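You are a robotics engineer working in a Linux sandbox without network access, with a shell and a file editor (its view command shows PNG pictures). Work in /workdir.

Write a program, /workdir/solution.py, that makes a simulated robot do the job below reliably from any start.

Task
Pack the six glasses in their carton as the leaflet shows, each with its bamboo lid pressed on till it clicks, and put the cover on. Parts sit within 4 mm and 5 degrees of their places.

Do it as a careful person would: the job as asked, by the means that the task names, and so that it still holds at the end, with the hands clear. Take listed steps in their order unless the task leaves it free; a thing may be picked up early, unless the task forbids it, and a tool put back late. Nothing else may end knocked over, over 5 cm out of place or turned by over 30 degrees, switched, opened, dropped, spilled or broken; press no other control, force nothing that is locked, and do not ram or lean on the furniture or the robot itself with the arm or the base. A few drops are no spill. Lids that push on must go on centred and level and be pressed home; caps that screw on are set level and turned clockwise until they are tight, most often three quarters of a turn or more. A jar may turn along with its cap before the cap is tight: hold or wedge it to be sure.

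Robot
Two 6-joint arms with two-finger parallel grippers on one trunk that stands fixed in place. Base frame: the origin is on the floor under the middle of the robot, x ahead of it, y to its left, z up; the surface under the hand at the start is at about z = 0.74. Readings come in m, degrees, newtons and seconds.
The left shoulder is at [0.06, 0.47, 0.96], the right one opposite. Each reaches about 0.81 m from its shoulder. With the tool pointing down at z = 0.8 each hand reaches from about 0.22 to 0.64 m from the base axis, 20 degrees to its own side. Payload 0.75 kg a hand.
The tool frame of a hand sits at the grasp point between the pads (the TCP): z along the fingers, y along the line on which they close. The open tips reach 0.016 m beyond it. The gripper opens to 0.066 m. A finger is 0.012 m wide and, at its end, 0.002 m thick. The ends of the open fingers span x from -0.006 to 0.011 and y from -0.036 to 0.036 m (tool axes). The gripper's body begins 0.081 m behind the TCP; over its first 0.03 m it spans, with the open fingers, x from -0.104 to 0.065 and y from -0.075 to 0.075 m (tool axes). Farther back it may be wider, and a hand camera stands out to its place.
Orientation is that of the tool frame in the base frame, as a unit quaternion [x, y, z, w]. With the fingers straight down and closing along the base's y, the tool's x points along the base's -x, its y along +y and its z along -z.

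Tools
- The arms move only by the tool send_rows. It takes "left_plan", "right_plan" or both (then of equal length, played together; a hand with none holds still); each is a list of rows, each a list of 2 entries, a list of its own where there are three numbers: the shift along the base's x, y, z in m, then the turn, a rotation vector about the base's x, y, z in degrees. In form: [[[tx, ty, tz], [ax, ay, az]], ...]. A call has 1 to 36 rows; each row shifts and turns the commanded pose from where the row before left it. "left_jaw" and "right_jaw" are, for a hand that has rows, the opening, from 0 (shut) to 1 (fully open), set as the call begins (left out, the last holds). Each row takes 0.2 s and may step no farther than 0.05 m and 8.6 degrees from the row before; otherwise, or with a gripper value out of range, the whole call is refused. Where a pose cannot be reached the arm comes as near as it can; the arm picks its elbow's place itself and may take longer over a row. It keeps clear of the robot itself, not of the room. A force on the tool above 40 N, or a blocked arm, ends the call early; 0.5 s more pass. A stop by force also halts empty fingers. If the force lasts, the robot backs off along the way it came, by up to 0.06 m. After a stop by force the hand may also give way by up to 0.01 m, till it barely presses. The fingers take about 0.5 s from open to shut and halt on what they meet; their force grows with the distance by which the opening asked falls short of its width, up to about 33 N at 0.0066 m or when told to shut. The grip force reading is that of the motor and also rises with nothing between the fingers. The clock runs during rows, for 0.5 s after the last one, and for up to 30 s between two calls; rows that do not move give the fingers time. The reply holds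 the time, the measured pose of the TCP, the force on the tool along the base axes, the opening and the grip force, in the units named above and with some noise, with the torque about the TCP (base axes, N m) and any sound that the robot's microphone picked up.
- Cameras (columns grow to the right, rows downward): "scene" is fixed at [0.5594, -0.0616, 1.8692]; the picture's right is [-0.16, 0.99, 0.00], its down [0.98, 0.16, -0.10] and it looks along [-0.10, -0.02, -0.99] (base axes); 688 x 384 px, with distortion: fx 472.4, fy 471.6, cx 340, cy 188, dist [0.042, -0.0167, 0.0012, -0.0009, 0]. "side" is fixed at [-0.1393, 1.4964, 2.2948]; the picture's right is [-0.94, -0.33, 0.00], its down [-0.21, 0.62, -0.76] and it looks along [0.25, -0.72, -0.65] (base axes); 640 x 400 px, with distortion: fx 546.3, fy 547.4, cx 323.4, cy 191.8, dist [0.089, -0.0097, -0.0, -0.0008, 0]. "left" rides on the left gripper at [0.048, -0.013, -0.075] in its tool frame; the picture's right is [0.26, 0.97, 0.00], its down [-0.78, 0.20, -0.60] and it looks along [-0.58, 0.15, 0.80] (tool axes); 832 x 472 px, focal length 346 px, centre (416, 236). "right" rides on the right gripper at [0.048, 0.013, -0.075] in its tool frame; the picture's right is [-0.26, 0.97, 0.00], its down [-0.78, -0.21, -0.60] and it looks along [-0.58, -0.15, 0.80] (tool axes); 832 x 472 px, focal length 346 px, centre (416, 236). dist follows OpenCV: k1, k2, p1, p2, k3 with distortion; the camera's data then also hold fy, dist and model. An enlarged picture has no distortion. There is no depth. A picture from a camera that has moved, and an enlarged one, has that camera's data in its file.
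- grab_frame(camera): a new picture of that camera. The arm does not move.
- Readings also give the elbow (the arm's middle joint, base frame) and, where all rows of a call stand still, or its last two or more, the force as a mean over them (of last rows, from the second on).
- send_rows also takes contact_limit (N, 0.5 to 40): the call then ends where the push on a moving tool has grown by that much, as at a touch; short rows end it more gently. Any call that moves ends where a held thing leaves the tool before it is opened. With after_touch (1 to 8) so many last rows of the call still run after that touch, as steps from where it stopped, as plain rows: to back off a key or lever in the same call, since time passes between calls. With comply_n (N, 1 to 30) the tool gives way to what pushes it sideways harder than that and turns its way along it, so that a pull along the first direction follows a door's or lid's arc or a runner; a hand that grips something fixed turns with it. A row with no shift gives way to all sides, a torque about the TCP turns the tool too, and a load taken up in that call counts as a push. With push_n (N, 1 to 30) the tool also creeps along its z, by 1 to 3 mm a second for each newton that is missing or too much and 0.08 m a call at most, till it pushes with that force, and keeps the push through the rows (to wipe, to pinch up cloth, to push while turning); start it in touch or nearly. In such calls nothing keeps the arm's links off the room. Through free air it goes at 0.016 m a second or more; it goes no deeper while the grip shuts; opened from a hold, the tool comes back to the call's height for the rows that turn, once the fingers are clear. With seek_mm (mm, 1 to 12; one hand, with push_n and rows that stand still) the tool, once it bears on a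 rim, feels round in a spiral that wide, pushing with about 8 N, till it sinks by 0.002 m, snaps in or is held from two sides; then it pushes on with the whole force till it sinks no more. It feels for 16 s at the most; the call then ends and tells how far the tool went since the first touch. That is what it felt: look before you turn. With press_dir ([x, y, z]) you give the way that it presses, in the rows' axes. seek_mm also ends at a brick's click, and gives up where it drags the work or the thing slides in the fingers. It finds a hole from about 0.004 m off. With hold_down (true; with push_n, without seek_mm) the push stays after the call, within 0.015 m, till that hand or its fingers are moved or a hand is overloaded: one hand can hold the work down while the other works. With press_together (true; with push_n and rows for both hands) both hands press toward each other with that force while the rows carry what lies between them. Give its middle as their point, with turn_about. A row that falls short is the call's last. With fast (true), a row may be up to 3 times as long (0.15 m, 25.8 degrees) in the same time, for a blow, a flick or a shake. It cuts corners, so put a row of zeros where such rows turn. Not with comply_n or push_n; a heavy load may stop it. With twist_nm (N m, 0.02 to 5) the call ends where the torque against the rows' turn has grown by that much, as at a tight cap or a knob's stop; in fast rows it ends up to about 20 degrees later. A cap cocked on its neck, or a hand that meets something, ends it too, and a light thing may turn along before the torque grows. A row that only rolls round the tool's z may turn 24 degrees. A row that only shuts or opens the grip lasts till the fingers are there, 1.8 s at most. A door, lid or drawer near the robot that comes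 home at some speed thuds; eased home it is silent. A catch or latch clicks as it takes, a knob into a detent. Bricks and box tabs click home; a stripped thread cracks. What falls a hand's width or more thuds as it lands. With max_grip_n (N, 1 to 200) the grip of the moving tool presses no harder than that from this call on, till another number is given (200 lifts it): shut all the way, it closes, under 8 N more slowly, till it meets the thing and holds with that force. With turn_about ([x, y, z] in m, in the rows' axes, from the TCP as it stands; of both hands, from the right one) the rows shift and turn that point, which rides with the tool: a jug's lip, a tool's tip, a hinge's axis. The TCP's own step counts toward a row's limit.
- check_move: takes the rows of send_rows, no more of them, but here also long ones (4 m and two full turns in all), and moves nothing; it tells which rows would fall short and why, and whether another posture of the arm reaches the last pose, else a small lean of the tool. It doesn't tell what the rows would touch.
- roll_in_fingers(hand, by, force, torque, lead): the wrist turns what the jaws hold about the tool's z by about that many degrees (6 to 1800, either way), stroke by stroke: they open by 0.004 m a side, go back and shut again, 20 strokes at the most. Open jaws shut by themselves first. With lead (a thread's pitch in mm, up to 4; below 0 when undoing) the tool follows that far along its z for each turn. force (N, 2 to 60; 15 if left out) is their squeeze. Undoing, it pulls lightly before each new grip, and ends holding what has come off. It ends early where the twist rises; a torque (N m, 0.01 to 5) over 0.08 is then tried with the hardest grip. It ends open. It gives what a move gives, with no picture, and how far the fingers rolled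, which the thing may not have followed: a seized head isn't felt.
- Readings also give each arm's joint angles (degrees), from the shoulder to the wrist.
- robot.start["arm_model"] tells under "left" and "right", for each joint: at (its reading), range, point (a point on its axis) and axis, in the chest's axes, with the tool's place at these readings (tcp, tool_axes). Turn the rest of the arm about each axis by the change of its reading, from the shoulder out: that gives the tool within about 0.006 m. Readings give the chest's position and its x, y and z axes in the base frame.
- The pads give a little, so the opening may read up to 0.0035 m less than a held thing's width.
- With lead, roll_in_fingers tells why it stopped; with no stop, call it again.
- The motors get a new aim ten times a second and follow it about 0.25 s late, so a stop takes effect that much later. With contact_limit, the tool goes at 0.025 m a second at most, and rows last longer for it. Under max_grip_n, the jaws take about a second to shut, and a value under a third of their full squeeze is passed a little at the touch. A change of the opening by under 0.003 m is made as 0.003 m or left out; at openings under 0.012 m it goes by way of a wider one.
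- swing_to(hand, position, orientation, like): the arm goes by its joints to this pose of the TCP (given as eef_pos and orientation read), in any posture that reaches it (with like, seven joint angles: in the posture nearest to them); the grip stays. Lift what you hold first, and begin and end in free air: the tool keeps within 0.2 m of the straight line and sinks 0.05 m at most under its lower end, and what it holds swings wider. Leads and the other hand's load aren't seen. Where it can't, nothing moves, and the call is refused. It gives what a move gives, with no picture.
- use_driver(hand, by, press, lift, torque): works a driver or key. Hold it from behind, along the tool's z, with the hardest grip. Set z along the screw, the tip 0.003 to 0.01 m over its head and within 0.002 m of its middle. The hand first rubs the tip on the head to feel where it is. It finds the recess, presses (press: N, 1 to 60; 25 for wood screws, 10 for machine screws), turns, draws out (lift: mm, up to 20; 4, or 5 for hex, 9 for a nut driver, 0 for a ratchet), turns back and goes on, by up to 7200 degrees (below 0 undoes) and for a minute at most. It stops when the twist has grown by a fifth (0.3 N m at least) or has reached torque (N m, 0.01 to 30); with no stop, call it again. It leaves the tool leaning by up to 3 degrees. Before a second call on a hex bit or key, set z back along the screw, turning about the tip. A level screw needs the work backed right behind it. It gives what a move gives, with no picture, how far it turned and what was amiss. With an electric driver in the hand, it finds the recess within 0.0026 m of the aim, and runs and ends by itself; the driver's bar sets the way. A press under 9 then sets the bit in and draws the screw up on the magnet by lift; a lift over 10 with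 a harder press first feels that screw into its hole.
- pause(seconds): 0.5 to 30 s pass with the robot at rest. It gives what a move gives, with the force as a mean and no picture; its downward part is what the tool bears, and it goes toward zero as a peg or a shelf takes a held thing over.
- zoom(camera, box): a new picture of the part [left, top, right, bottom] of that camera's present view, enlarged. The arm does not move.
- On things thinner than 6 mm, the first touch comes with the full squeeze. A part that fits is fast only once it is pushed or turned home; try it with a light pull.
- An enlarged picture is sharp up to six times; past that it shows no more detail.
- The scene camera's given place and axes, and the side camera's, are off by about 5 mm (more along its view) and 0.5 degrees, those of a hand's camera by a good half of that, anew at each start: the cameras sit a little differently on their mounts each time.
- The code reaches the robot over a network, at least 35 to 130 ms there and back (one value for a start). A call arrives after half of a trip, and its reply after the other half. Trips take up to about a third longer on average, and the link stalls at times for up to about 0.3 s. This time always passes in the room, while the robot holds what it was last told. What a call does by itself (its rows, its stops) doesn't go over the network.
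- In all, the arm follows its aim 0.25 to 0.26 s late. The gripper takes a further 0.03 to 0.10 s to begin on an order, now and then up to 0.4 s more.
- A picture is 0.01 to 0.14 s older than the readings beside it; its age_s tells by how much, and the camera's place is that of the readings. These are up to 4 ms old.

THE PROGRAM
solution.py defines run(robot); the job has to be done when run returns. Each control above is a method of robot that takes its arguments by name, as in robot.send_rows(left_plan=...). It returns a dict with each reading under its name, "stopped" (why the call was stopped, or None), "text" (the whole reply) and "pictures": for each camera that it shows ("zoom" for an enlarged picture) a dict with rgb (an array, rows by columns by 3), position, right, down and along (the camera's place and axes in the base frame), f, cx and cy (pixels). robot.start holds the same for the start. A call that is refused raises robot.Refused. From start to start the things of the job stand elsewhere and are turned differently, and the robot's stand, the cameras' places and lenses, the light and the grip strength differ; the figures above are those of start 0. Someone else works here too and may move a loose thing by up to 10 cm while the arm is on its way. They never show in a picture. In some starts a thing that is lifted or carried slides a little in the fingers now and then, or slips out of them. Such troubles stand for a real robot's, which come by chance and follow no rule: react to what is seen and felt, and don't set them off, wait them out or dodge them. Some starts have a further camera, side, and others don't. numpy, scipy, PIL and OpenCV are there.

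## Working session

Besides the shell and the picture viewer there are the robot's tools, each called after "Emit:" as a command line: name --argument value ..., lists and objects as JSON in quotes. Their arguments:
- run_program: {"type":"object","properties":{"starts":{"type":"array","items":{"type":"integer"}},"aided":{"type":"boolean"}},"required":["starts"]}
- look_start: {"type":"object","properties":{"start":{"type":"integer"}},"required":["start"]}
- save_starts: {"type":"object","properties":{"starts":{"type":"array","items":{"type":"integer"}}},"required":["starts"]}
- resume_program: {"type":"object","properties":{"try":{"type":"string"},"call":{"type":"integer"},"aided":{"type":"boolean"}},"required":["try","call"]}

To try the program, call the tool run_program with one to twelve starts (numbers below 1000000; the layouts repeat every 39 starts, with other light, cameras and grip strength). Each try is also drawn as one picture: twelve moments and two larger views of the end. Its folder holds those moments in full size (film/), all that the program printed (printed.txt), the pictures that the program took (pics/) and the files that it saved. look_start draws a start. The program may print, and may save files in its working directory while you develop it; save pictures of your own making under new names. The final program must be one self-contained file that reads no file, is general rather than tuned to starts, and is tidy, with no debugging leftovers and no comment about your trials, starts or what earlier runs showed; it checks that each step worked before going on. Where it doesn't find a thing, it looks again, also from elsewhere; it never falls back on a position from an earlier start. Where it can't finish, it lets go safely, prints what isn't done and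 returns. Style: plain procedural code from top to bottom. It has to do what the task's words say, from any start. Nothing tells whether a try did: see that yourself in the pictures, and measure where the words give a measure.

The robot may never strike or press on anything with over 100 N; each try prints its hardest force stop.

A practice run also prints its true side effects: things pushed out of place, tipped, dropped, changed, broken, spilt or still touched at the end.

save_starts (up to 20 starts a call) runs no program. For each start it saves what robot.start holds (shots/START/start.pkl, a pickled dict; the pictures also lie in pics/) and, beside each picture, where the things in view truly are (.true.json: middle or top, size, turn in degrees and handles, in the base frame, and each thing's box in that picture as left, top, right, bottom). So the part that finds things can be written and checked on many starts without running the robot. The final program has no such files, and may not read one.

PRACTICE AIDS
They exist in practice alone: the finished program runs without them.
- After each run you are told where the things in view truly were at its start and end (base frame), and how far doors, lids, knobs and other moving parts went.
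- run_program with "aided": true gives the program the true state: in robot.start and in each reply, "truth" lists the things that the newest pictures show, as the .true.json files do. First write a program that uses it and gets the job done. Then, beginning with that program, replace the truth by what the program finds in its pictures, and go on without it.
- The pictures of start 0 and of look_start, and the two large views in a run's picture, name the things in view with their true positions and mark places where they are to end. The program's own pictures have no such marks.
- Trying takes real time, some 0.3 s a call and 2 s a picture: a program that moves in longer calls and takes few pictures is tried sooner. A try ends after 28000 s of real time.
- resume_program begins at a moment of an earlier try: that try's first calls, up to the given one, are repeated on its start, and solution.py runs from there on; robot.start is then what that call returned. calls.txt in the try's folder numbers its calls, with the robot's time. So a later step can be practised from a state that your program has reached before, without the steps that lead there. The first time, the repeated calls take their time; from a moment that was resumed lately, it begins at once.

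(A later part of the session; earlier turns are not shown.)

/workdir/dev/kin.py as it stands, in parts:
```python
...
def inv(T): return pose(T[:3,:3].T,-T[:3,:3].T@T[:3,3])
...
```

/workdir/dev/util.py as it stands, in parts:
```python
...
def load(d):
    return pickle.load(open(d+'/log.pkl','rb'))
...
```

View /workdir/v/a.png

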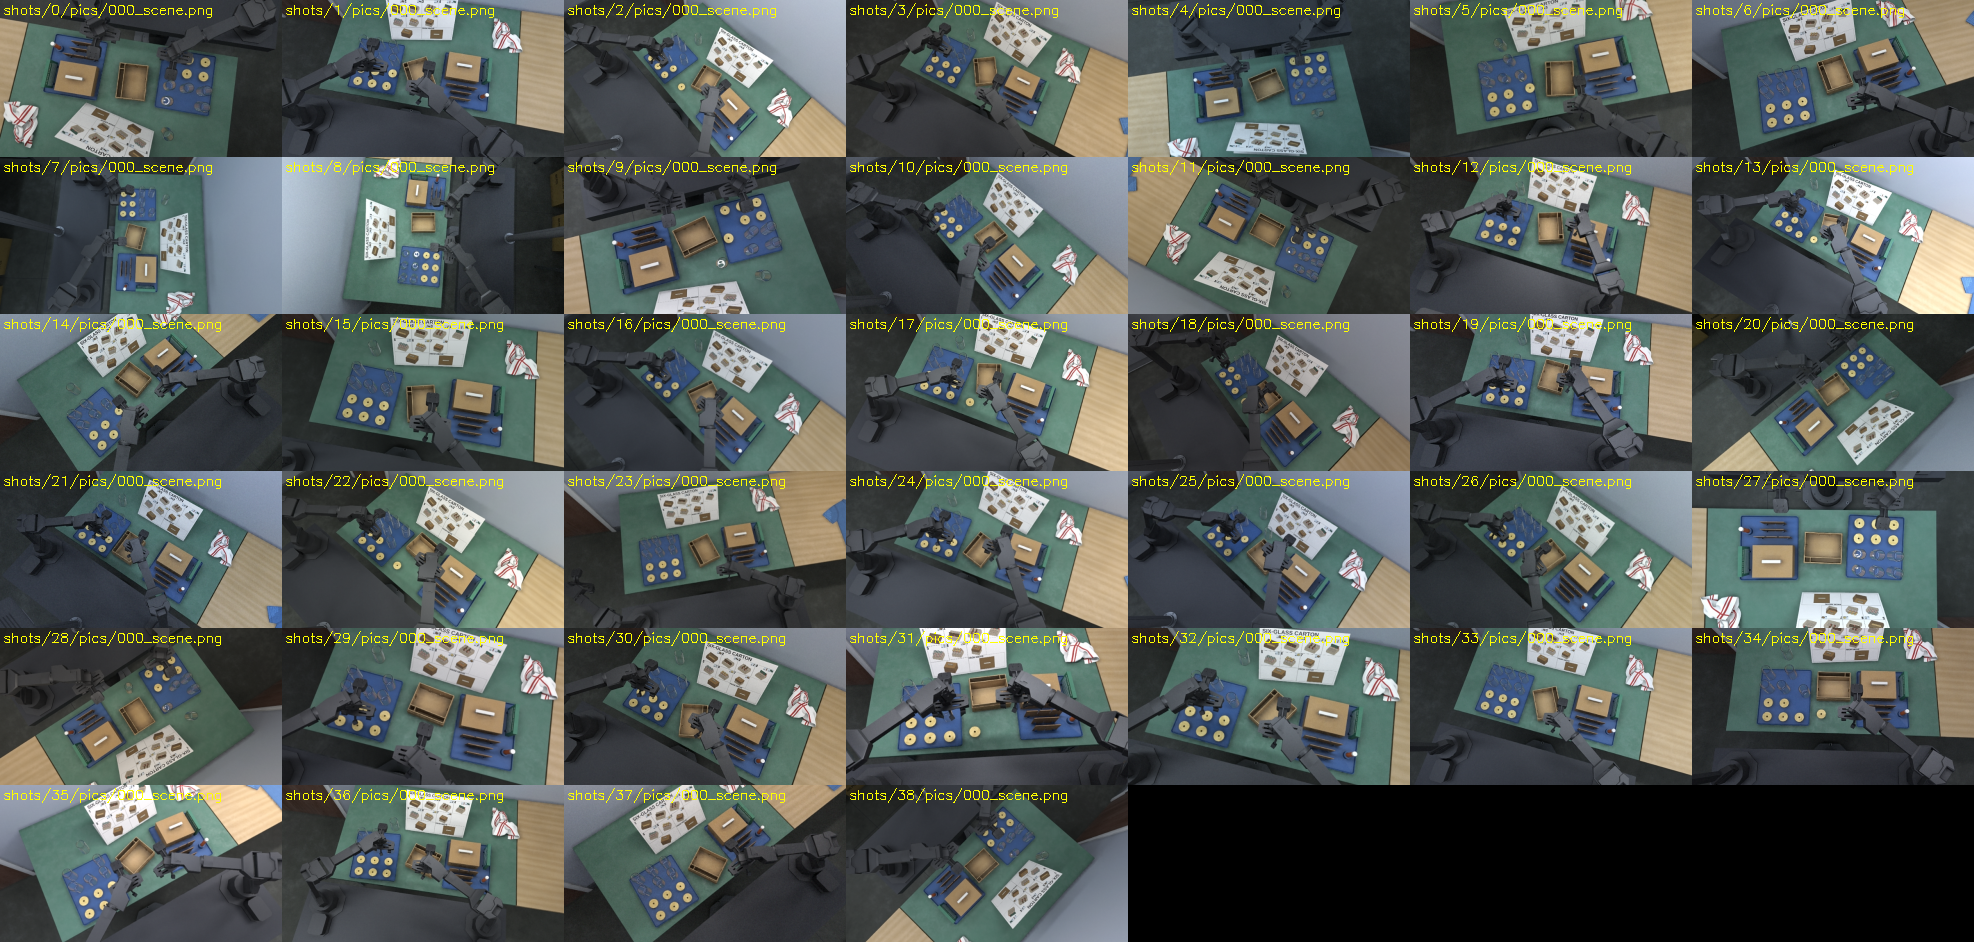

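```bash
cd /workdir && python3 - <<'E'
import sys; sys.path.insert(0,'dev')
from util import *
st,L=load('runs/009_start28')
P=[e for e in L if e[0]=='pic']
def g(i): return (255*(P[i][3]['rgb'][:,:,::-1]/255.)**0.6).astype(np.uint8)
ims=[g(i) for i in (2,9,15,19)]
cv2.imwrite('v/b.png',np.vstack([np.hstack(ims[k:k+2]) for k in (0,2)]))
E
```

```text
(no output)
```

View /workdir/v/b.png

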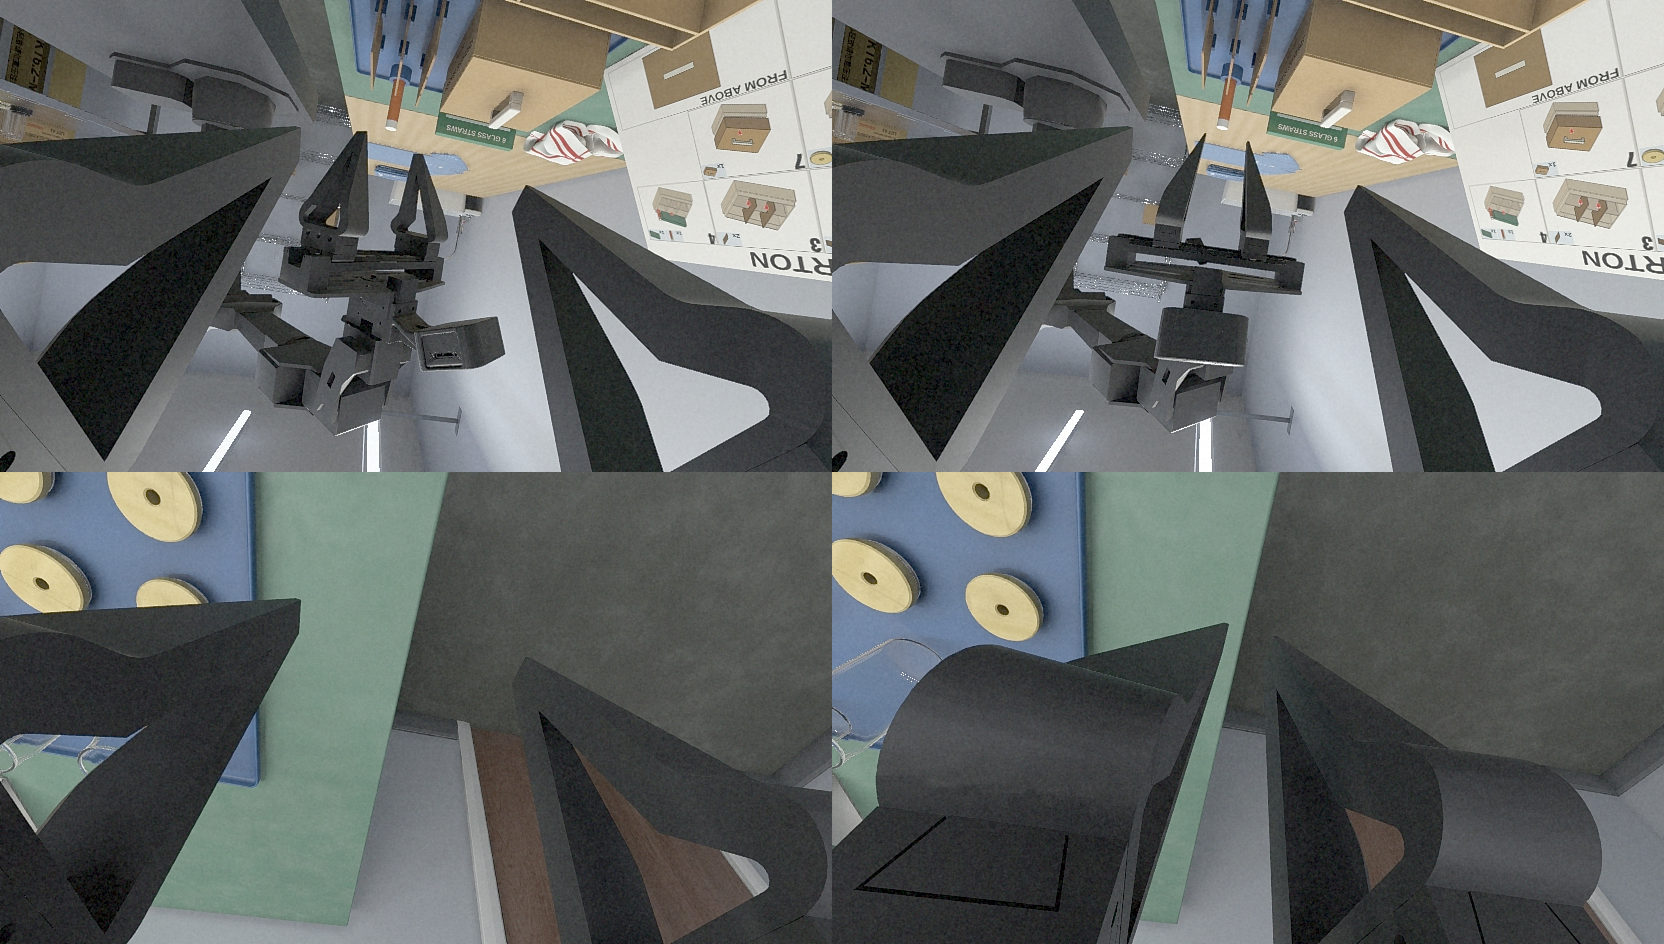

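```bash
cd /workdir && cat > src/a_base.py <<'E'
"""Packs the dividers, straws, brush and six lidded glasses into the carton and puts the cover on.

Every thing has an edge model. Each picture is fitted to these models, and one Kalman filter keeps the
poses of the things together with the errors of the cameras and of the arms' joint readings.
Lengths are in metres and angles in degrees, but for the models' measures, which are in millimetres.
"""
from functools import lru_cache

import cv2
import numpy as np
from scipy.spatial import ConvexHull
from scipy.spatial.transform import Rotation

TABLE_Z = 0.740
TRAY_Z = 0.745
SIDE = {"left": 1, "right": -1}
OTHER = {"left": "right", "right": "left"}
MM = 0.001

STATE = {}      # the robot, its last readings and commands, the filter
THINGS = {}     # name -> kind, shape, parent frame, pose in that frame, place in the filter


class Unfinished(Exception):
    """The job cannot be carried on."""


# ---------------------------------------------------------------- poses

def turn(vector):
    """Rotation matrix of a rotation vector in radians."""
    return cv2.Rodrigues(np.asarray(vector, float))[0]


def turn_vector(matrix):
    return Rotation.from_matrix(matrix).as_rotvec()


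def about_y(angle):
    return turn([0, np.radians(angle), 0])


def about_z(angle):
    return turn([0, 0, np.radians(angle)])


def pose(rotation=np.eye(3), position=(0, 0, 0)):
    result = np.eye(4)
    result[:3, :3] = rotation
    result[:3, 3] = position
    return result


def inverse(frame):
    return pose(frame[:3, :3].T, -frame[:3, :3].T @ frame[:3, 3])


def apply(frame, points):
    return np.asarray(points) @ frame[:3, :3].T + frame[:3, 3]


def raised(frame, height):
    return pose(frame[:3, :3], frame[:3, 3] + [0, 0, height])


def heading(vector):
    return np.degrees(np.arctan2(vector[1], vector[0]))


def lean(frame):
    """Angle between a frame's z axis and the vertical."""
    return np.degrees(np.arccos(np.clip(frame[2, 2], -1, 1)))


def apart(a, b):
    """Distance and angle between two poses."""
    return (np.linalg.norm(a[:3, 3] - b[:3, 3]),
            np.degrees(np.linalg.norm(turn_vector(a[:3, :3].T @ b[:3, :3]))))


def tool_pose(position, yaw=0.0, tilt=0.0):
    """Fingers down, then tilted toward the heading yaw; they close across that heading."""
    return pose(about_z(yaw) @ about_y(-tilt) @ np.diag([-1.0, 1.0, -1.0]), position)


# ---------------------------------------------------------------- arm kinematics

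UPPER_ARM = np.array([0.06, 0.0, 0.3])
FOREARM = 0.3
HAND = 0.2


def shoulder(hand):
    return np.array([0.06, 0.47 * SIDE[hand], 0.96])


def chain(hand, joints):
    """Tool pose, and a point and the direction of each of the six axes."""
    sign = -SIDE[hand]
    waist = about_z(sign * joints[0])
    upper = waist @ about_y(joints[1])
    fore = upper @ about_y(joints[2])
    rolled = fore @ about_z(sign * joints[3])
    bent = rolled @ about_y(joints[4])
    start = shoulder(hand)
    elbow = start + upper @ UPPER_ARM
    wrist = elbow + FOREARM * fore[:, 2]
    tool = pose(bent @ about_z(sign * joints[5]), wrist + HAND * bent[:, 2])
    axes = [sign * waist[:, 2], waist[:, 1], upper[:, 1], sign * fore[:, 2], rolled[:, 1], sign * bent[:, 2]]
    return tool, np.array([start, start, elbow, wrist, wrist, wrist]), np.array(axes)


def joints_for(hand, tool):
    """Joint angles with the elbow up; out of reach, the arm is stretched toward the pose."""
    sign = -SIDE[hand]
    wrist = tool[:3, 3] - HAND * tool[:3, 2] - shoulder(hand)
    upper, slant = np.linalg.norm(UPPER_ARM), np.arctan2(UPPER_ARM[0], UPPER_ARM[2])
    bend = np.arccos(np.clip((wrist @ wrist - upper ** 2 - FOREARM ** 2) / (2 * upper * FOREARM), -1, 1))
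    lift = (np.arctan2(np.hypot(wrist[0], wrist[1]), wrist[2])
            - np.arctan2(FOREARM * np.sin(bend), upper + FOREARM * np.cos(bend)))
    rest = (about_z(heading(wrist)) @ about_y(np.degrees(lift + bend))).T @ tool[:3, :3]
    return np.degrees([sign * np.arctan2(wrist[1], wrist[0]), lift - slant, bend + slant,
                       sign * np.arctan2(rest[1, 2], rest[0, 2]), np.arccos(np.clip(rest[2, 2], -1, 1)),
                       sign * np.arctan2(rest[2, 1], -rest[2, 0])])


E
cat > src/b_shapes.py <<'E'
# ---------------------------------------------------------------- models of the things

CARD = (175, 140, 100)
CARD_IN_SHADE = (125, 100, 70)
GREEN_CARD = (75, 135, 105)
TABLE_GREEN = (85, 125, 105)
BLUE = (52, 85, 150)
WHITE = (215, 215, 220)
ORANGE = (230, 105, 55)
BAMBOO = (195, 180, 110)
BLACK = (30, 30, 33)
FLOOR_GREY = (52, 54, 54)


def solid(corners, colour, sharp=True):
    """A convex body with sample points on its edges. Only sharp bodies are matched with pictures."""
    corners = np.array(corners, float) * MM
    hull = ConvexHull(corners)
    samples = []
    for face, (triangle, neighbours) in enumerate(zip(hull.simplices, hull.neighbors)):
        for k, other in enumerate(neighbours):
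            normal_a, normal_b = hull.equations[face, :3], hull.equations[other, :3]
            if other > face and normal_a @ normal_b < 0.99999:
                a, b = corners[np.delete(triangle, k)]
                length = np.linalg.norm(b - a)
                count = int(np.clip(length / (2.5 * MM), 1, 80))
                points = a + np.outer(np.arange(count) + 0.5, b - a) / count
                samples.append(np.c_[points, np.tile(np.r_[(b - a) / length, normal_a, normal_b], (count, 1))])
    centre = (corners.min(0) + corners.max(0)) / 2
    return dict(planes=np.unique(hull.equations.round(7), axis=0), samples=np.vstack(samples), corners=corners,
                centre=centre, radius=np.linalg.norm(corners - centre, axis=1).max(),
                colour=colour, sharp=sharp)


def block(xs, ys, zs, colour, sharp=True):
    return solid([(x, y, z) for x in xs for y in ys for z in zs], colour, sharp)


def plate(outline, colour):
    return solid([(x, y, z) for x, z in outline for y in (-1.5, 1.5)], colour)


def lathed(profile, colour, sharp=True):
    angles = np.radians(np.arange(0, 360, 7.5))
    return solid([(r * np.cos(a), r * np.sin(a), z) for r, z in profile for a in angles], colour, sharp)


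def walls(inner_x, inner_y, thickness, height, colour):
    x, y = inner_x + thickness, inner_y + thickness
    return ([block((s * inner_x, s * x), (-y, y), (0, height), colour) for s in (1, -1)]
            + [block((-x, x), (s * inner_y, s * y), (0, height), colour) for s in (1, -1)])


def shape_of(solids):
    sharp = [s["samples"] for s in solids if s["sharp"]]
    corners = np.vstack([s["corners"] for s in solids])
    return dict(solids=solids, edges=np.vstack(sharp) if sharp else np.zeros((0, 12)), corners=corners,
                points=np.vstack([corners] + [s["samples"][::2, :3] for s in solids]),
                radius=np.linalg.norm(corners, axis=1).max())


def carton_solids():
    ribs = [block((s * 93, s * 89), (y, y + 3), (3, 55), CARD, False) for s in (1, -1) for y in (-18.5, -11.5)]
    ribs += [block((x + d, x + d + 3), (-75, -71), (3, 30), CARD, False) for x in (31.5, -31.5) for d in (-5, 2)]
    return (walls(93, 75, 3, 78, CARD) + walls(93, 75, 7.5, 55, CARD) + ribs
            + [block((-95, 95), (48, 51), (0, 78), CARD), block((64, 67), (49, 77), (0, 78), CARD),
               block((-95, 95), (-77, 77), (0, 3), CARD_IN_SHADE, False)])


def long_divider_solids():
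    solids = [plate([(x * s, z) for x, z in ((90, 0), (92, 2), (92, 40)) for s in (1, -1)], CARD),
              plate([(x * s, z) for x, z in ((29.3, 30), (29.3, 76), (25.5, 80)) for s in (1, -1)], CARD)]
    return solids + [plate([(s * x, z) for x, z in ((33.7, 30), (33.7, 76), (37.5, 80), (90, 80), (92, 78), (92, 30))],
                           CARD) for s in (1, -1)]


def short_divider_solids():
    solids = [plate([(x * s, z) for x, z in ((60.5, 40), (60.5, 78), (58.5, 80)) for s in (1, -1)], CARD)]
    return solids + [plate([(s * x, z) for x, z in ((2.2, 50), (2.2, 4), (6, 0), (58.5, 0), (60.5, 2), (60.5, 50))],
                           CARD) for s in (1, -1)]


def cover_solids():
    return ([block((-100.5, 100.5), (-82.5, 82.5), (0, 80), CARD), block((-45, 45), (-8, 8), (94, 102.5), WHITE, False)]
            + [block((s * 35, s * 45), (-8, 8), (78, 96), WHITE, False) for s in (1, -1)])


def glass_shape():
    """Glass hides nothing; what shows of it is the dark ring of its rim."""
    shape = shape_of([lathed([(26, 0), (28, 2), (28, 99), (26.5, 103), (26.5, 112)], None, False)])
    a = np.radians(np.arange(0, 360, 3))
    ring = np.c_[GLASS_RIM[0] * np.cos(a), GLASS_RIM[0] * np.sin(a), GLASS_RIM[1] + 0 * a] * MM
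    up, out = np.tile([0, 0, 1], (len(a), 1)), np.c_[np.cos(a), np.sin(a), 0 * a]
    shape["edges"] = np.c_[ring, np.cross(up, out), up, out]
    return shape


FINGER = [(-0.7, 0, 17), (8.5, 0, 17), (-0.7, 1, 17), (8.5, 1, 17),
          (-22, 6, -40), (21, 6, -40), (-20, 23, -40), (21, 23, -40)]


@lru_cache(maxsize=None)
def gripper_shape(opening):
    """The hand in its tool frame; the opening is in millimetres."""
    solids = [block((-18, 20), (-75, 75), (-111, -81), BLACK, False),
              block((-25, 25), (-25, 25), (-215, -105), BLACK, False),
              block((-104, -20), (-28, 28), (-155, -92), BLACK, False),
              block((20, 66), (-32, 32), (-112, -74), BLACK, False)]
    for s in (1, -1):
        solids.append(solid([(x, s * (y + opening / 2), z) for x, y, z in FINGER], BLACK))
        solids.append(solid([(x, s * (y + opening / 2), z) for y in (5, 28) for x, z in
                             ((-23, -38), (22, -38), (33, -56), (33, -82), (-30, -82), (-30, -58))], BLACK, False))
    return shape_of(solids)


GLASS_RIM = (25.5, 111.0)

# shape; height of the top face; colour weights that set this face off; turn after which it looks the same
KINDS = {
    "tray": dict(shape=shape_of(walls(171, 151, 4, 13, BLUE) + [block((-173, 173), (-153, 153), (0, 5), BLUE, False)]),
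                 top=13, tint=(0, -1, 1), period=180, count=2),
    "carton": dict(shape=shape_of(carton_solids()), top=78, tint=(1, 0, 0), period=360, count=1),
    "cover": dict(shape=shape_of(cover_solids()), top=80, tint=(1, 0, 0), period=180, count=1),
    "straw box": dict(shape=shape_of([block((-76, 76), (-10, 10), (0, 100), GREEN_CARD)]),
                      top=100, tint=(0, 1, 0), period=180, count=1),
    "long divider": dict(shape=shape_of(long_divider_solids()), top=80, tint=(1, 0, 0), period=180, count=1),
    "short divider": dict(shape=shape_of(short_divider_solids()), top=80, tint=(1, 0, 0), period=180, count=2),
    "brush tube": dict(shape=shape_of([lathed([(10, 0), (10, 100)], ORANGE),
                                       lathed([(10.5, 98), (10.5, 111), (9.7, 112)], WHITE)]),
                       top=112, tint=(1, 0, 0), period=0, count=1),
    "lid": dict(shape=shape_of([lathed([(27.5, 8), (27.5, 16), (26.5, 17)], BAMBOO),
                                lathed([(24, 0), (24, 9)], FLOOR_GREY, False),
                                lathed([(4.5, 16), (4.5, 17.05)], BLACK, False)]),
                top=17, tint=(1, 0, 0), period=0, count=6),
    "glass": dict(shape=glass_shape(), top=GLASS_RIM[1], tint=(1, 1, 1), period=0, count=6),
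}


E
cat > src/c_filter.py <<'E'
# ---------------------------------------------------------------- the filter

def spread(shift, angle):
    """Six standard deviations from millimetres and degrees, each one number or three."""
    return np.r_[np.broadcast_to(shift, 3) * MM, np.radians(np.broadcast_to(angle, 3))]


def new_slot(sigma):
    """Adds six errors to the filter and returns their place in it."""
    size = len(STATE["mean"])
    STATE["mean"] = np.r_[STATE["mean"], np.zeros(6)]
    STATE["cov"] = np.pad(STATE["cov"], (0, 6))
    slot = slice(size, size + 6)
    STATE["cov"][slot, slot] = np.diag(sigma ** 2)
    return slot


def forget(slot, sigma, keep=0.0):
    """Lets errors fade to the share keep, and makes up for the rest with fresh doubt."""
    STATE["mean"][slot] *= keep
    STATE["cov"][slot, :] *= keep
    STATE["cov"][:, slot] *= keep
    STATE["cov"][slot, slot] += (1 - keep ** 2) * np.diag(sigma ** 2)


def doubt(name, shift, angle):
    slot = THINGS[name]["slot"]
    STATE["cov"][slot, slot] += np.diag(spread(shift, angle) ** 2)


def add_thing(name, kind, base, sigma, parent=None):
    slot = THINGS[name]["slot"] if name in THINGS else new_slot(sigma)
    forget(slot, sigma)
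    THINGS[name] = dict(kind=kind, shape=KINDS[kind]["shape"] if kind in KINDS else None,
                        parent=parent, base=base, slot=slot, known=True)


def offset(slot):
    error = STATE["mean"][slot]
    return pose(turn(error[3:]), error[:3])


def true_joints(hand):
    return STATE["joints"][hand] + np.degrees(STATE["mean"][STATE["joint slot"][hand]])


def place(name):
    """The best estimate of a thing's pose in the base frame."""
    thing = THINGS[name]
    if name in SIDE:
        return chain(name, true_joints(name))[0] @ offset(thing["slot"])
    local = thing["base"] @ offset(thing["slot"])
    return place(thing["parent"]) @ local if thing["parent"] else local


def frame_twists(frame, point):
    """How a point shifts and turns, in base axes, with small errors in the axes of a frame."""
    axes = frame[:3, :3]
    return np.block([[axes, np.cross(axes.T, point - frame[:3, 3]).T], [np.zeros((3, 3)), axes]])


def twists(name, point):
    """How a point that rides with a thing shifts and turns with each error in the filter."""
    if name is None:
        return np.zeros((6, len(STATE["mean"])))
    result = twists(THINGS[name]["parent"], point)
    result[:, THINGS[name]["slot"]] = frame_twists(place(name), point)
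    if name in SIDE:
        _, pivots, axes = chain(name, true_joints(name))
        result[:, STATE["joint slot"][name]] = np.c_[np.cross(axes, point - pivots), axes].T
    return result


def attach(name, parent):
    """From now on the thing rides with parent: a hand, another thing or, with None, the table."""
    thing, frame = THINGS[name], place(name)
    change = np.eye(len(STATE["mean"]))
    change[thing["slot"]] = (frame_twists(frame, frame[:3, 3]).T
                             @ (twists(name, frame[:3, 3]) - twists(parent, frame[:3, 3])))
    STATE["cov"] = change @ STATE["cov"] @ change.T
    STATE["mean"][thing["slot"]] = 0
    thing.update(parent=parent, base=inverse(place(parent)) @ frame if parent else frame)


def take_readings(reply):
    """Notes where the arms are read to be. What the joint offsets leave unexplained fades as they move."""
    STATE["reply"] = reply
    for hand in SIDE:
        read = pose(Rotation.from_quat(reply[hand + "_orientation"]).as_matrix(), reply[hand + "_eef_pos"])
        joints = joints_for(hand, read)
        travel = np.abs(joints - STATE["joints"].get(hand, joints)).max()
        forget(THINGS[hand]["slot"], spread(0.4, 0.15), np.exp(-travel / 20))
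        slot = STATE["joint slot"][hand]
        STATE["cov"][slot, slot] += np.eye(6) * np.radians(0.004) ** 2 * travel
        STATE["read"][hand], STATE["joints"][hand] = read, joints
        THINGS[hand]["shape"] = gripper_shape(round(reply[hand + "_width"] / MM * 2) / 2)


def camera_pose(picture):
    axes = np.array([picture["right"], picture["down"], picture["along"]]).T
    return pose(Rotation.from_matrix(axes).as_matrix(), picture["position"])


def start_filter(robot):
    STATE.clear()
    THINGS.clear()
    STATE.update(robot=robot, mean=np.zeros(0), cov=np.zeros((0, 0)), joints={}, read={}, lens={},
                 random=np.random.default_rng(0))
    STATE["jitter"] = new_slot(spread(1, 1))
    STATE["joint slot"] = {hand: new_slot(np.radians([0.7, 0.8, 0.8, 2.2, 1.5, 2.2])) for hand in SIDE}
    for hand in SIDE:
        add_thing(hand, "hand", None, spread(0.4, 0.15))
    take_readings(robot.start)
    for camera, picture in robot.start["pictures"].items():
        STATE["lens"][camera] = picture
        if camera in SIDE:
            mount = inverse(STATE["read"][camera]) @ camera_pose(picture)
            add_thing(camera + " camera", "camera", mount, spread((2.5, 2.5, 4), 0.35), camera)
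        else:
            add_thing(camera + " camera", "camera", camera_pose(picture), spread((5, 5, 10), 0.5))


E
cat > src/d_vision.py <<'E'
# ---------------------------------------------------------------- fitting a model to a picture

def project(picture, camera, points):
    local = apply(inverse(camera), points)
    depth = np.maximum(local[:, 2:], 0.005)
    return local[:, :2] / depth * picture["f"] + [picture["cx"] - 0.5, picture["cy"] - 0.5]


def sample(picture, pixels):
    """Log colours at pixels; their differences do not depend on exposure or colour cast."""
    if "log" not in picture:
        picture["log"] = np.log(cv2.GaussianBlur(picture["rgb"].astype(np.float32), (0, 0), 0.6) + 12)
    pixels = np.clip(pixels, -10, 10000).astype(np.float32)
    return cv2.remap(picture["log"], pixels[..., 0], pixels[..., 1], cv2.INTER_LINEAR, borderMode=cv2.BORDER_REPLICATE)


def arm_shape(hand, joints):
    _, pivots, axes = chain(hand, joints)
    links = []
    for a, b, across, half in ((pivots[1], pivots[2], axes[1], 0.045), (pivots[2], pivots[3], axes[2], 0.035)):
        over = np.cross(across, b - a) / np.linalg.norm(b - a)
        links.append(solid([(end + half * (i * across + j * over)) / MM
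                            for end in (a, b) for i in (1, -1) for j in (1, -1)], BLACK, False))
    return shape_of(links)


def bodies():
    """Pose and solid of everything that can hide an edge or lie behind it."""
    result = []
    for name, thing in THINGS.items():
        if thing["shape"] and thing["known"]:
            frame = place(name)
            result += [(frame, s) for s in thing["shape"]["solids"] if s["colour"]]
    return result + [(np.eye(4), s) for hand in SIDE for s in arm_shape(hand, true_joints(hand))["solids"]]


def cast(eye, rays):
    """Distance to the first body on each ray, and the log colour expected there in light from above."""
    depth = np.full(len(rays), 9.0)
    colour = np.tile(np.array(FLOOR_GREY, float), (len(rays), 1))
    for frame, body in bodies():
        toward = apply(frame, body["centre"]) - eye
        cone = toward @ toward - body["radius"] ** 2
        near = np.flatnonzero(rays @ toward > (np.sqrt(cone) if cone > 0 else -9))
        if len(near) == 0:
            continue
        normals = body["planes"][:, :3] @ frame[:3, :3].T
        slope = rays[near] @ normals.T + 1e-12
        reach = (normals @ (frame[:3, 3] - eye) - body["planes"][:, 3]) / slope
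        entries = np.where(slope < 0, reach, -9)
        entry = entries.max(1)
        hit = (entry > 0) & (entry < np.where(slope > 0, reach, 9).min(1)) & (entry < depth[near])
        light = 0.45 + 0.55 * np.maximum(normals[entries[hit].argmax(1), 2], 0)
        depth[near[hit]] = entry[hit]
        colour[near[hit]] = np.outer(light, body["colour"])
    return depth, np.log(colour + 12)


def expected_edges(name, picture):
    """The edge samples of a thing that should show: points, pixels, normals and colour steps."""
    frame, camera = place(name) @ offset(STATE["jitter"]), place(picture["camera"])
    eye = camera[:3, 3]
    edges = THINGS[name]["shape"]["edges"]
    view = apply(inverse(frame), eye) - edges[:, :3]
    front_a, front_b = (view * edges[:, 6:9]).sum(1) > 0, (view * edges[:, 9:]).sum(1) > 0
    crease = (edges[:, 6:9] * edges[:, 9:]).sum(1) < 0.9
    edges = edges[np.where(crease, front_a | front_b, front_a != front_b)]
    pixels = project(picture, camera, apply(frame, edges[:, :3]))
    edges = edges[((pixels > 3) & (pixels < np.array(picture["rgb"].shape[1::-1]) - 4)).all(1)]
    edges = edges[::len(edges) // 700 + 1]
    points = apply(frame, edges[:, :3])
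    pixels = project(picture, camera, points)
    along = project(picture, camera, points + 1e-5 * edges[:, 3:6] @ frame[:3, :3].T) - pixels
    normals = along[:, ::-1] * [-1, 1] / (np.linalg.norm(along, axis=1, keepdims=True) + 1e-12)
    probes = np.vstack([pixels, pixels + 1.5 * normals, pixels - 1.5 * normals])
    rays = np.c_[(probes - [picture["cx"] - 0.5, picture["cy"] - 0.5]) / picture["f"], np.ones(len(probes))]
    rays = rays @ camera[:3, :3].T / np.linalg.norm(rays, axis=1, keepdims=True)
    depth, colour = cast(eye, rays)
    depth, colour = depth.reshape(3, -1), colour.reshape(3, -1, 3)
    distance = np.linalg.norm(points - eye, axis=1)
    steps = colour[1] - colour[2]
    shows = (depth[0] > distance - 0.7 * MM) & (depth.min(0) > distance - 15 * MM)
    if THINGS[name]["kind"] != "glass":
        shows &= np.linalg.norm(steps, axis=1) > 0.4
    return points[shows], pixels[shows], normals[shows], steps[shows]


def seen_edges(picture, pixels, normals, steps, reach, ring_width):
    """Offsets along the normals, and weights, of the best matches in the picture for each edge sample."""
    gap = ring_width or 1
    offsets = np.arange(-reach - gap, reach + gap + 1)
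    lines = pixels[:, None] + offsets[:, None] * normals[:, None]
    tangents = (normals[:, ::-1] * [1, -1])[:, None]
    profile = sum(sample(picture, lines + k * tangents) for k in (-1.3, 0, 1.3)) / 3
    after, before = profile[:, 2 * gap:], profile[:, :-2 * gap]
    if ring_width:
        middle = profile[:, gap:-gap].mean(2)
        signal = (after.mean(2) + before.mean(2)) / 2 - middle
        weight = (np.minimum(after.mean(2), before.mean(2)) - middle - 0.03) / 0.15
    else:
        size = np.linalg.norm(steps, axis=1)[:, None]
        signal = np.einsum("ijk,ik->ij", after - before, steps) / size
        agreement = signal / (np.linalg.norm(after - before, axis=2) + 1e-6)
        weight = np.minimum((signal - 0.06) / (0.15 * size), (agreement - 0.3) / 0.4)
    left, centre, right = signal[:, :-2], signal[:, 1:-1], signal[:, 2:]
    weight = np.clip(weight[:, 1:-1], 0, 1) * ((centre >= left) & (centre > right))
    where = offsets[gap + 1:-gap - 1] + 0.5 * (left - right) / np.minimum(left - 2 * centre + right, -1e-6)
    best = np.argsort(-weight * (1 + centre), axis=1)[:, :min(2 + reach // 4, 8)]
    return np.take_along_axis(where, best, 1), np.take_along_axis(weight, best, 1)


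def align(slopes, where, weight, centre, cov, blur, tries):
    """The small motion that best lays the edges on their matches, annealed from many starting guesses."""
    firmness = np.linalg.inv(cov)
    share = min(1.0, 60 / len(slopes))
    guesses = np.zeros((tries, 6))
    guesses[1:] = centre + 1.3 * STATE["random"].standard_normal((tries - 1, 6)) @ np.linalg.cholesky(cov).T
    products = (slopes[:, :, None] * slopes[:, None]).reshape(-1, 36)
    while True:
        for _ in range(2):
            near = weight * np.exp(-0.5 * ((where - (guesses @ slopes.T)[:, :, None]) / blur) ** 2)
            total = near.sum(2)
            trust = share / blur ** 2 / (total + 0.15)
            information = ((trust * total) @ products).reshape(-1, 6, 6)
            pull = (trust * (near * where).sum(2)) @ slopes + firmness @ centre
            guesses = np.linalg.solve(information + firmness, pull[..., None])[..., 0]
        surprise = np.einsum("ij,jk,ik->i", guesses - centre, firmness, guesses - centre)
        order = np.argsort(surprise / 2 - share * np.log(total + 0.15).sum(1))
        if blur <= 0.6:
            return guesses[order[0]], information[order[0]], surprise[order[0]]
        guesses = guesses[order[:len(order) // 2 + 1]]
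        blur = max(0.6, 0.65 * blur)


def fit(name, picture, least=0.55):
    """Fits a thing to a picture and, if the share least of its edges match, corrects the filter.

    Returns that share, or None where too little of the thing is in view.
    """
    kind = THINGS[name]["kind"]
    forget(STATE["jitter"], spread(2, 0.5) if kind == "tray" else spread(0.15, 0.1))
    prior, cov = STATE["mean"].copy(), STATE["cov"]
    for stage in range(3):
        points, pixels, normals, steps = expected_edges(name, picture)
        if len(points) < 16:
            STATE["mean"] = prior
            return None
        frame, camera = place(name), place(picture["camera"])
        pivot = points.mean(0)
        relative = twists(name, pivot) - twists(picture["camera"], pivot)
        relative[:, STATE["jitter"]] = frame_twists(frame, pivot)
        relative_cov = relative @ cov @ relative.T
        shifts = np.array([((project(picture, camera, points + 1e-6 * axis) - pixels) * normals).sum(1)
                           for axis in np.eye(3)]).T / 1e-6
        slopes = np.c_[shifts, np.cross(points - pivot, shifts)]
        doubt_px = np.sqrt(np.percentile(np.einsum("ij,jk,ik->i", slopes, relative_cov, slopes), 90))
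        reach = int(min(3.5 * doubt_px + 4, (70, 8, 4)[stage]))
        ring_width = int(np.median(np.linalg.norm(shifts, axis=1)) * 1.3 * MM + 1.5) if kind == "glass" else 0
        where, weight = seen_edges(picture, pixels, normals, steps, reach, ring_width)
        centre = relative @ (prior - STATE["mean"])
        tries = int(np.clip(8 * doubt_px, 1, 120)) if stage == 0 else 1
        blur = np.clip(doubt_px / 2, 1.2, (6, 2, 1.2)[stage])
        some = slice(None, None, 1 + (len(points) * tries) // 20000)
        motion, information, surprise = align(slopes[some], where[some], weight[some], centre, relative_cov, blur, tries)
        gain = cov @ relative.T @ np.linalg.inv(relative_cov)
        STATE["mean"] = prior + gain @ (motion - centre)
    share = (weight * (np.abs(where - (slopes @ motion)[:, None]) < 1.2)).max(1).mean()
    STATE["last fit"] = (len(points), share, surprise, doubt_px)  # DEV
    if share < least or surprise > 40:
        STATE["mean"] = prior
        return share if surprise <= 40 else 0.0
    remaining = np.linalg.inv(np.linalg.inv(relative_cov) + information)
    STATE["cov"] = cov - gain @ (relative_cov - remaining) @ gain.T
    STATE["cov"] = (STATE["cov"] + STATE["cov"].T) / 2
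    STATE["mean"][STATE["jitter"]] = 0
    return share


E
cat > dev/lib.py <<'E'
import glob,pickle,sys,time,types,os
for f in sorted(glob.glob('/workdir/src/[a-z]_*.py')): exec(compile(open(f).read(),f,'exec'))
np.set_printoptions(precision=3,suppress=True,linewidth=190)
def load(d): return pickle.load(open(d+'/log.pkl','rb'))
KN={'six-cell carton':'carton','carton cover':'cover','small can glass':'glass','small bamboo lid':'lid'}
def true_pose(t): return pose(about_z(t['yaw']),[*t['centre'][:2],t['foot_top_z'][0]])
def from_truth(st,sig=None):
    n={}
    for t in st['truth']:
        k=KN.get(t['name'],t['name']); n[k]=n.get(k,0)+1
        add_thing(k if KINDS[k]['count']==1 else f'{k} {n[k]}',k,true_pose(t),spread((.4,.4,.05),(.02,.02,.4)) if sig is None else sig)
def draw(picture,names,sc=1,gamma=1):
    im=cv2.resize((255*(picture['rgb'][:,:,::-1]/255.)**gamma).astype(np.uint8),None,fx=sc,fy=sc,interpolation=cv2.INTER_CUBIC)
    for name in names:
        X,u,n,s=expected_edges(name,picture)
        if len(X)==0: continue
        rw=int(picture['f']/np.linalg.norm(X[0]-place(picture['camera'])[:3,3])*1.3*MM+1.5) if THINGS[name]['kind']=='glass' else 0
        wh,w=seen_edges(picture,u,n,s,4,rw); ok=(w*(np.abs(wh)<1.2)).max(1)>0.3
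        for p,o in zip(u,ok): cv2.circle(im,tuple(np.round(((p+0.5)*sc-0.5)*8).astype(int)),6,(0,255,0) if o else (0,0,255),-1,cv2.LINE_AA,3)
    return im
def tile(ims,cols,out='/workdir/v/a.png',sc=1):
    h=max(i.shape[0] for i in ims); w=max(i.shape[1] for i in ims); rows=(len(ims)+cols-1)//cols
    S=np.zeros((rows*h,cols*w,3),np.uint8)
    for k,i in enumerate(ims): r,c=divmod(k,cols); S[r*h:r*h+i.shape[0],c*w:c*w+i.shape[1]]=i
    cv2.imwrite(out,S if sc==1 else cv2.resize(S,None,fx=sc,fy=sc,interpolation=cv2.INTER_AREA))
E
cat > dev/b1.py <<'E'
from lib import *
st,L=load(sys.argv[1]); start_filter(types.SimpleNamespace(start=st)); from_truth(st)
KINDS['table']=dict(shape=shape_of([block((230,1000),(-800,600),(700,740),TABLE_GREEN,False)])); add_thing('table','table',np.eye(4),spread(.01,.001))
ims=[]
for e in L:
    if e[0]!='pic' or e[1][0]!='rand': continue
    _,tag,h,p,r,_=e; take_readings(r); p['camera']=h+' camera'; t=time.time()
    s=fit('carton',p); lf=STATE['last fit']
    if tag[1]<6 or s<0.7: print(h,tag,np.array(lf),round(time.time()-t,2))
    if tag[1] in (0,1): ims.append(draw(p,['carton',h]))
for h in SIDE:
    sl=STATE['joint slot'][h]; ms=THINGS[h+' camera']['slot']; sd=np.sqrt(np.diag(STATE['cov']))
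    print(h,np.degrees(STATE['mean'][sl]),np.degrees(sd[sl]),STATE['mean'][ms][:3]*1e3,np.degrees(STATE['mean'][ms][3:]),sd[ms][:3]*1e3)
tile(ims,2)
E
cd dev && python3 b1.py ../runs/010_start7
```

```text
right ('rand', 0) [244.      0.848   2.633  26.573] 0.16
right ('rand', 1) [243.      0.867   1.244   8.176] 0.09
right ('rand', 2) [206.      0.901   1.884   2.528] 0.09
right ('rand', 3) [194.      0.899   0.756   1.828] 0.04
right ('rand', 4) [237.      0.93    1.566   2.103] 0.04
right ('rand', 5) [215.      0.931   0.615   1.918] 0.04
left ('rand', 0) [148.      0.861   5.657  31.395] 0.05
left ('rand', 1) [166.      0.794   0.995   1.445] 0.04
left ('rand', 2) [205.      0.844   8.352   2.393] 0.04
left ('rand', 3) [198.      0.845   7.306   5.423] 0.04
left ('rand', 4) [198.      0.806   1.659   0.985] 0.04
left ('rand', 5) [176.      0.818   0.641   2.148] 0.04
left ('rand', 17) [219.      0.659   6.076   2.013] 0.05
left [-0.711 -0.498  0.252  2.98  -1.059  1.111] [0.06  0.111 0.155 0.078 0.117 0.38 ] [  2.413   0.537 -12.245] [ 0.189 -0.163 -0.187] [0.469 0.425 0.443]
right [-0.197  0.045  0.161 -0.663  0.343 -3.424] [0.075 0.114 0.147 0.09  0.118 0.382] [ 1.178 -0.605 -1.148] [ 0.086 -0.243 -0.313] [0.459 0.434 0.43 ]
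```

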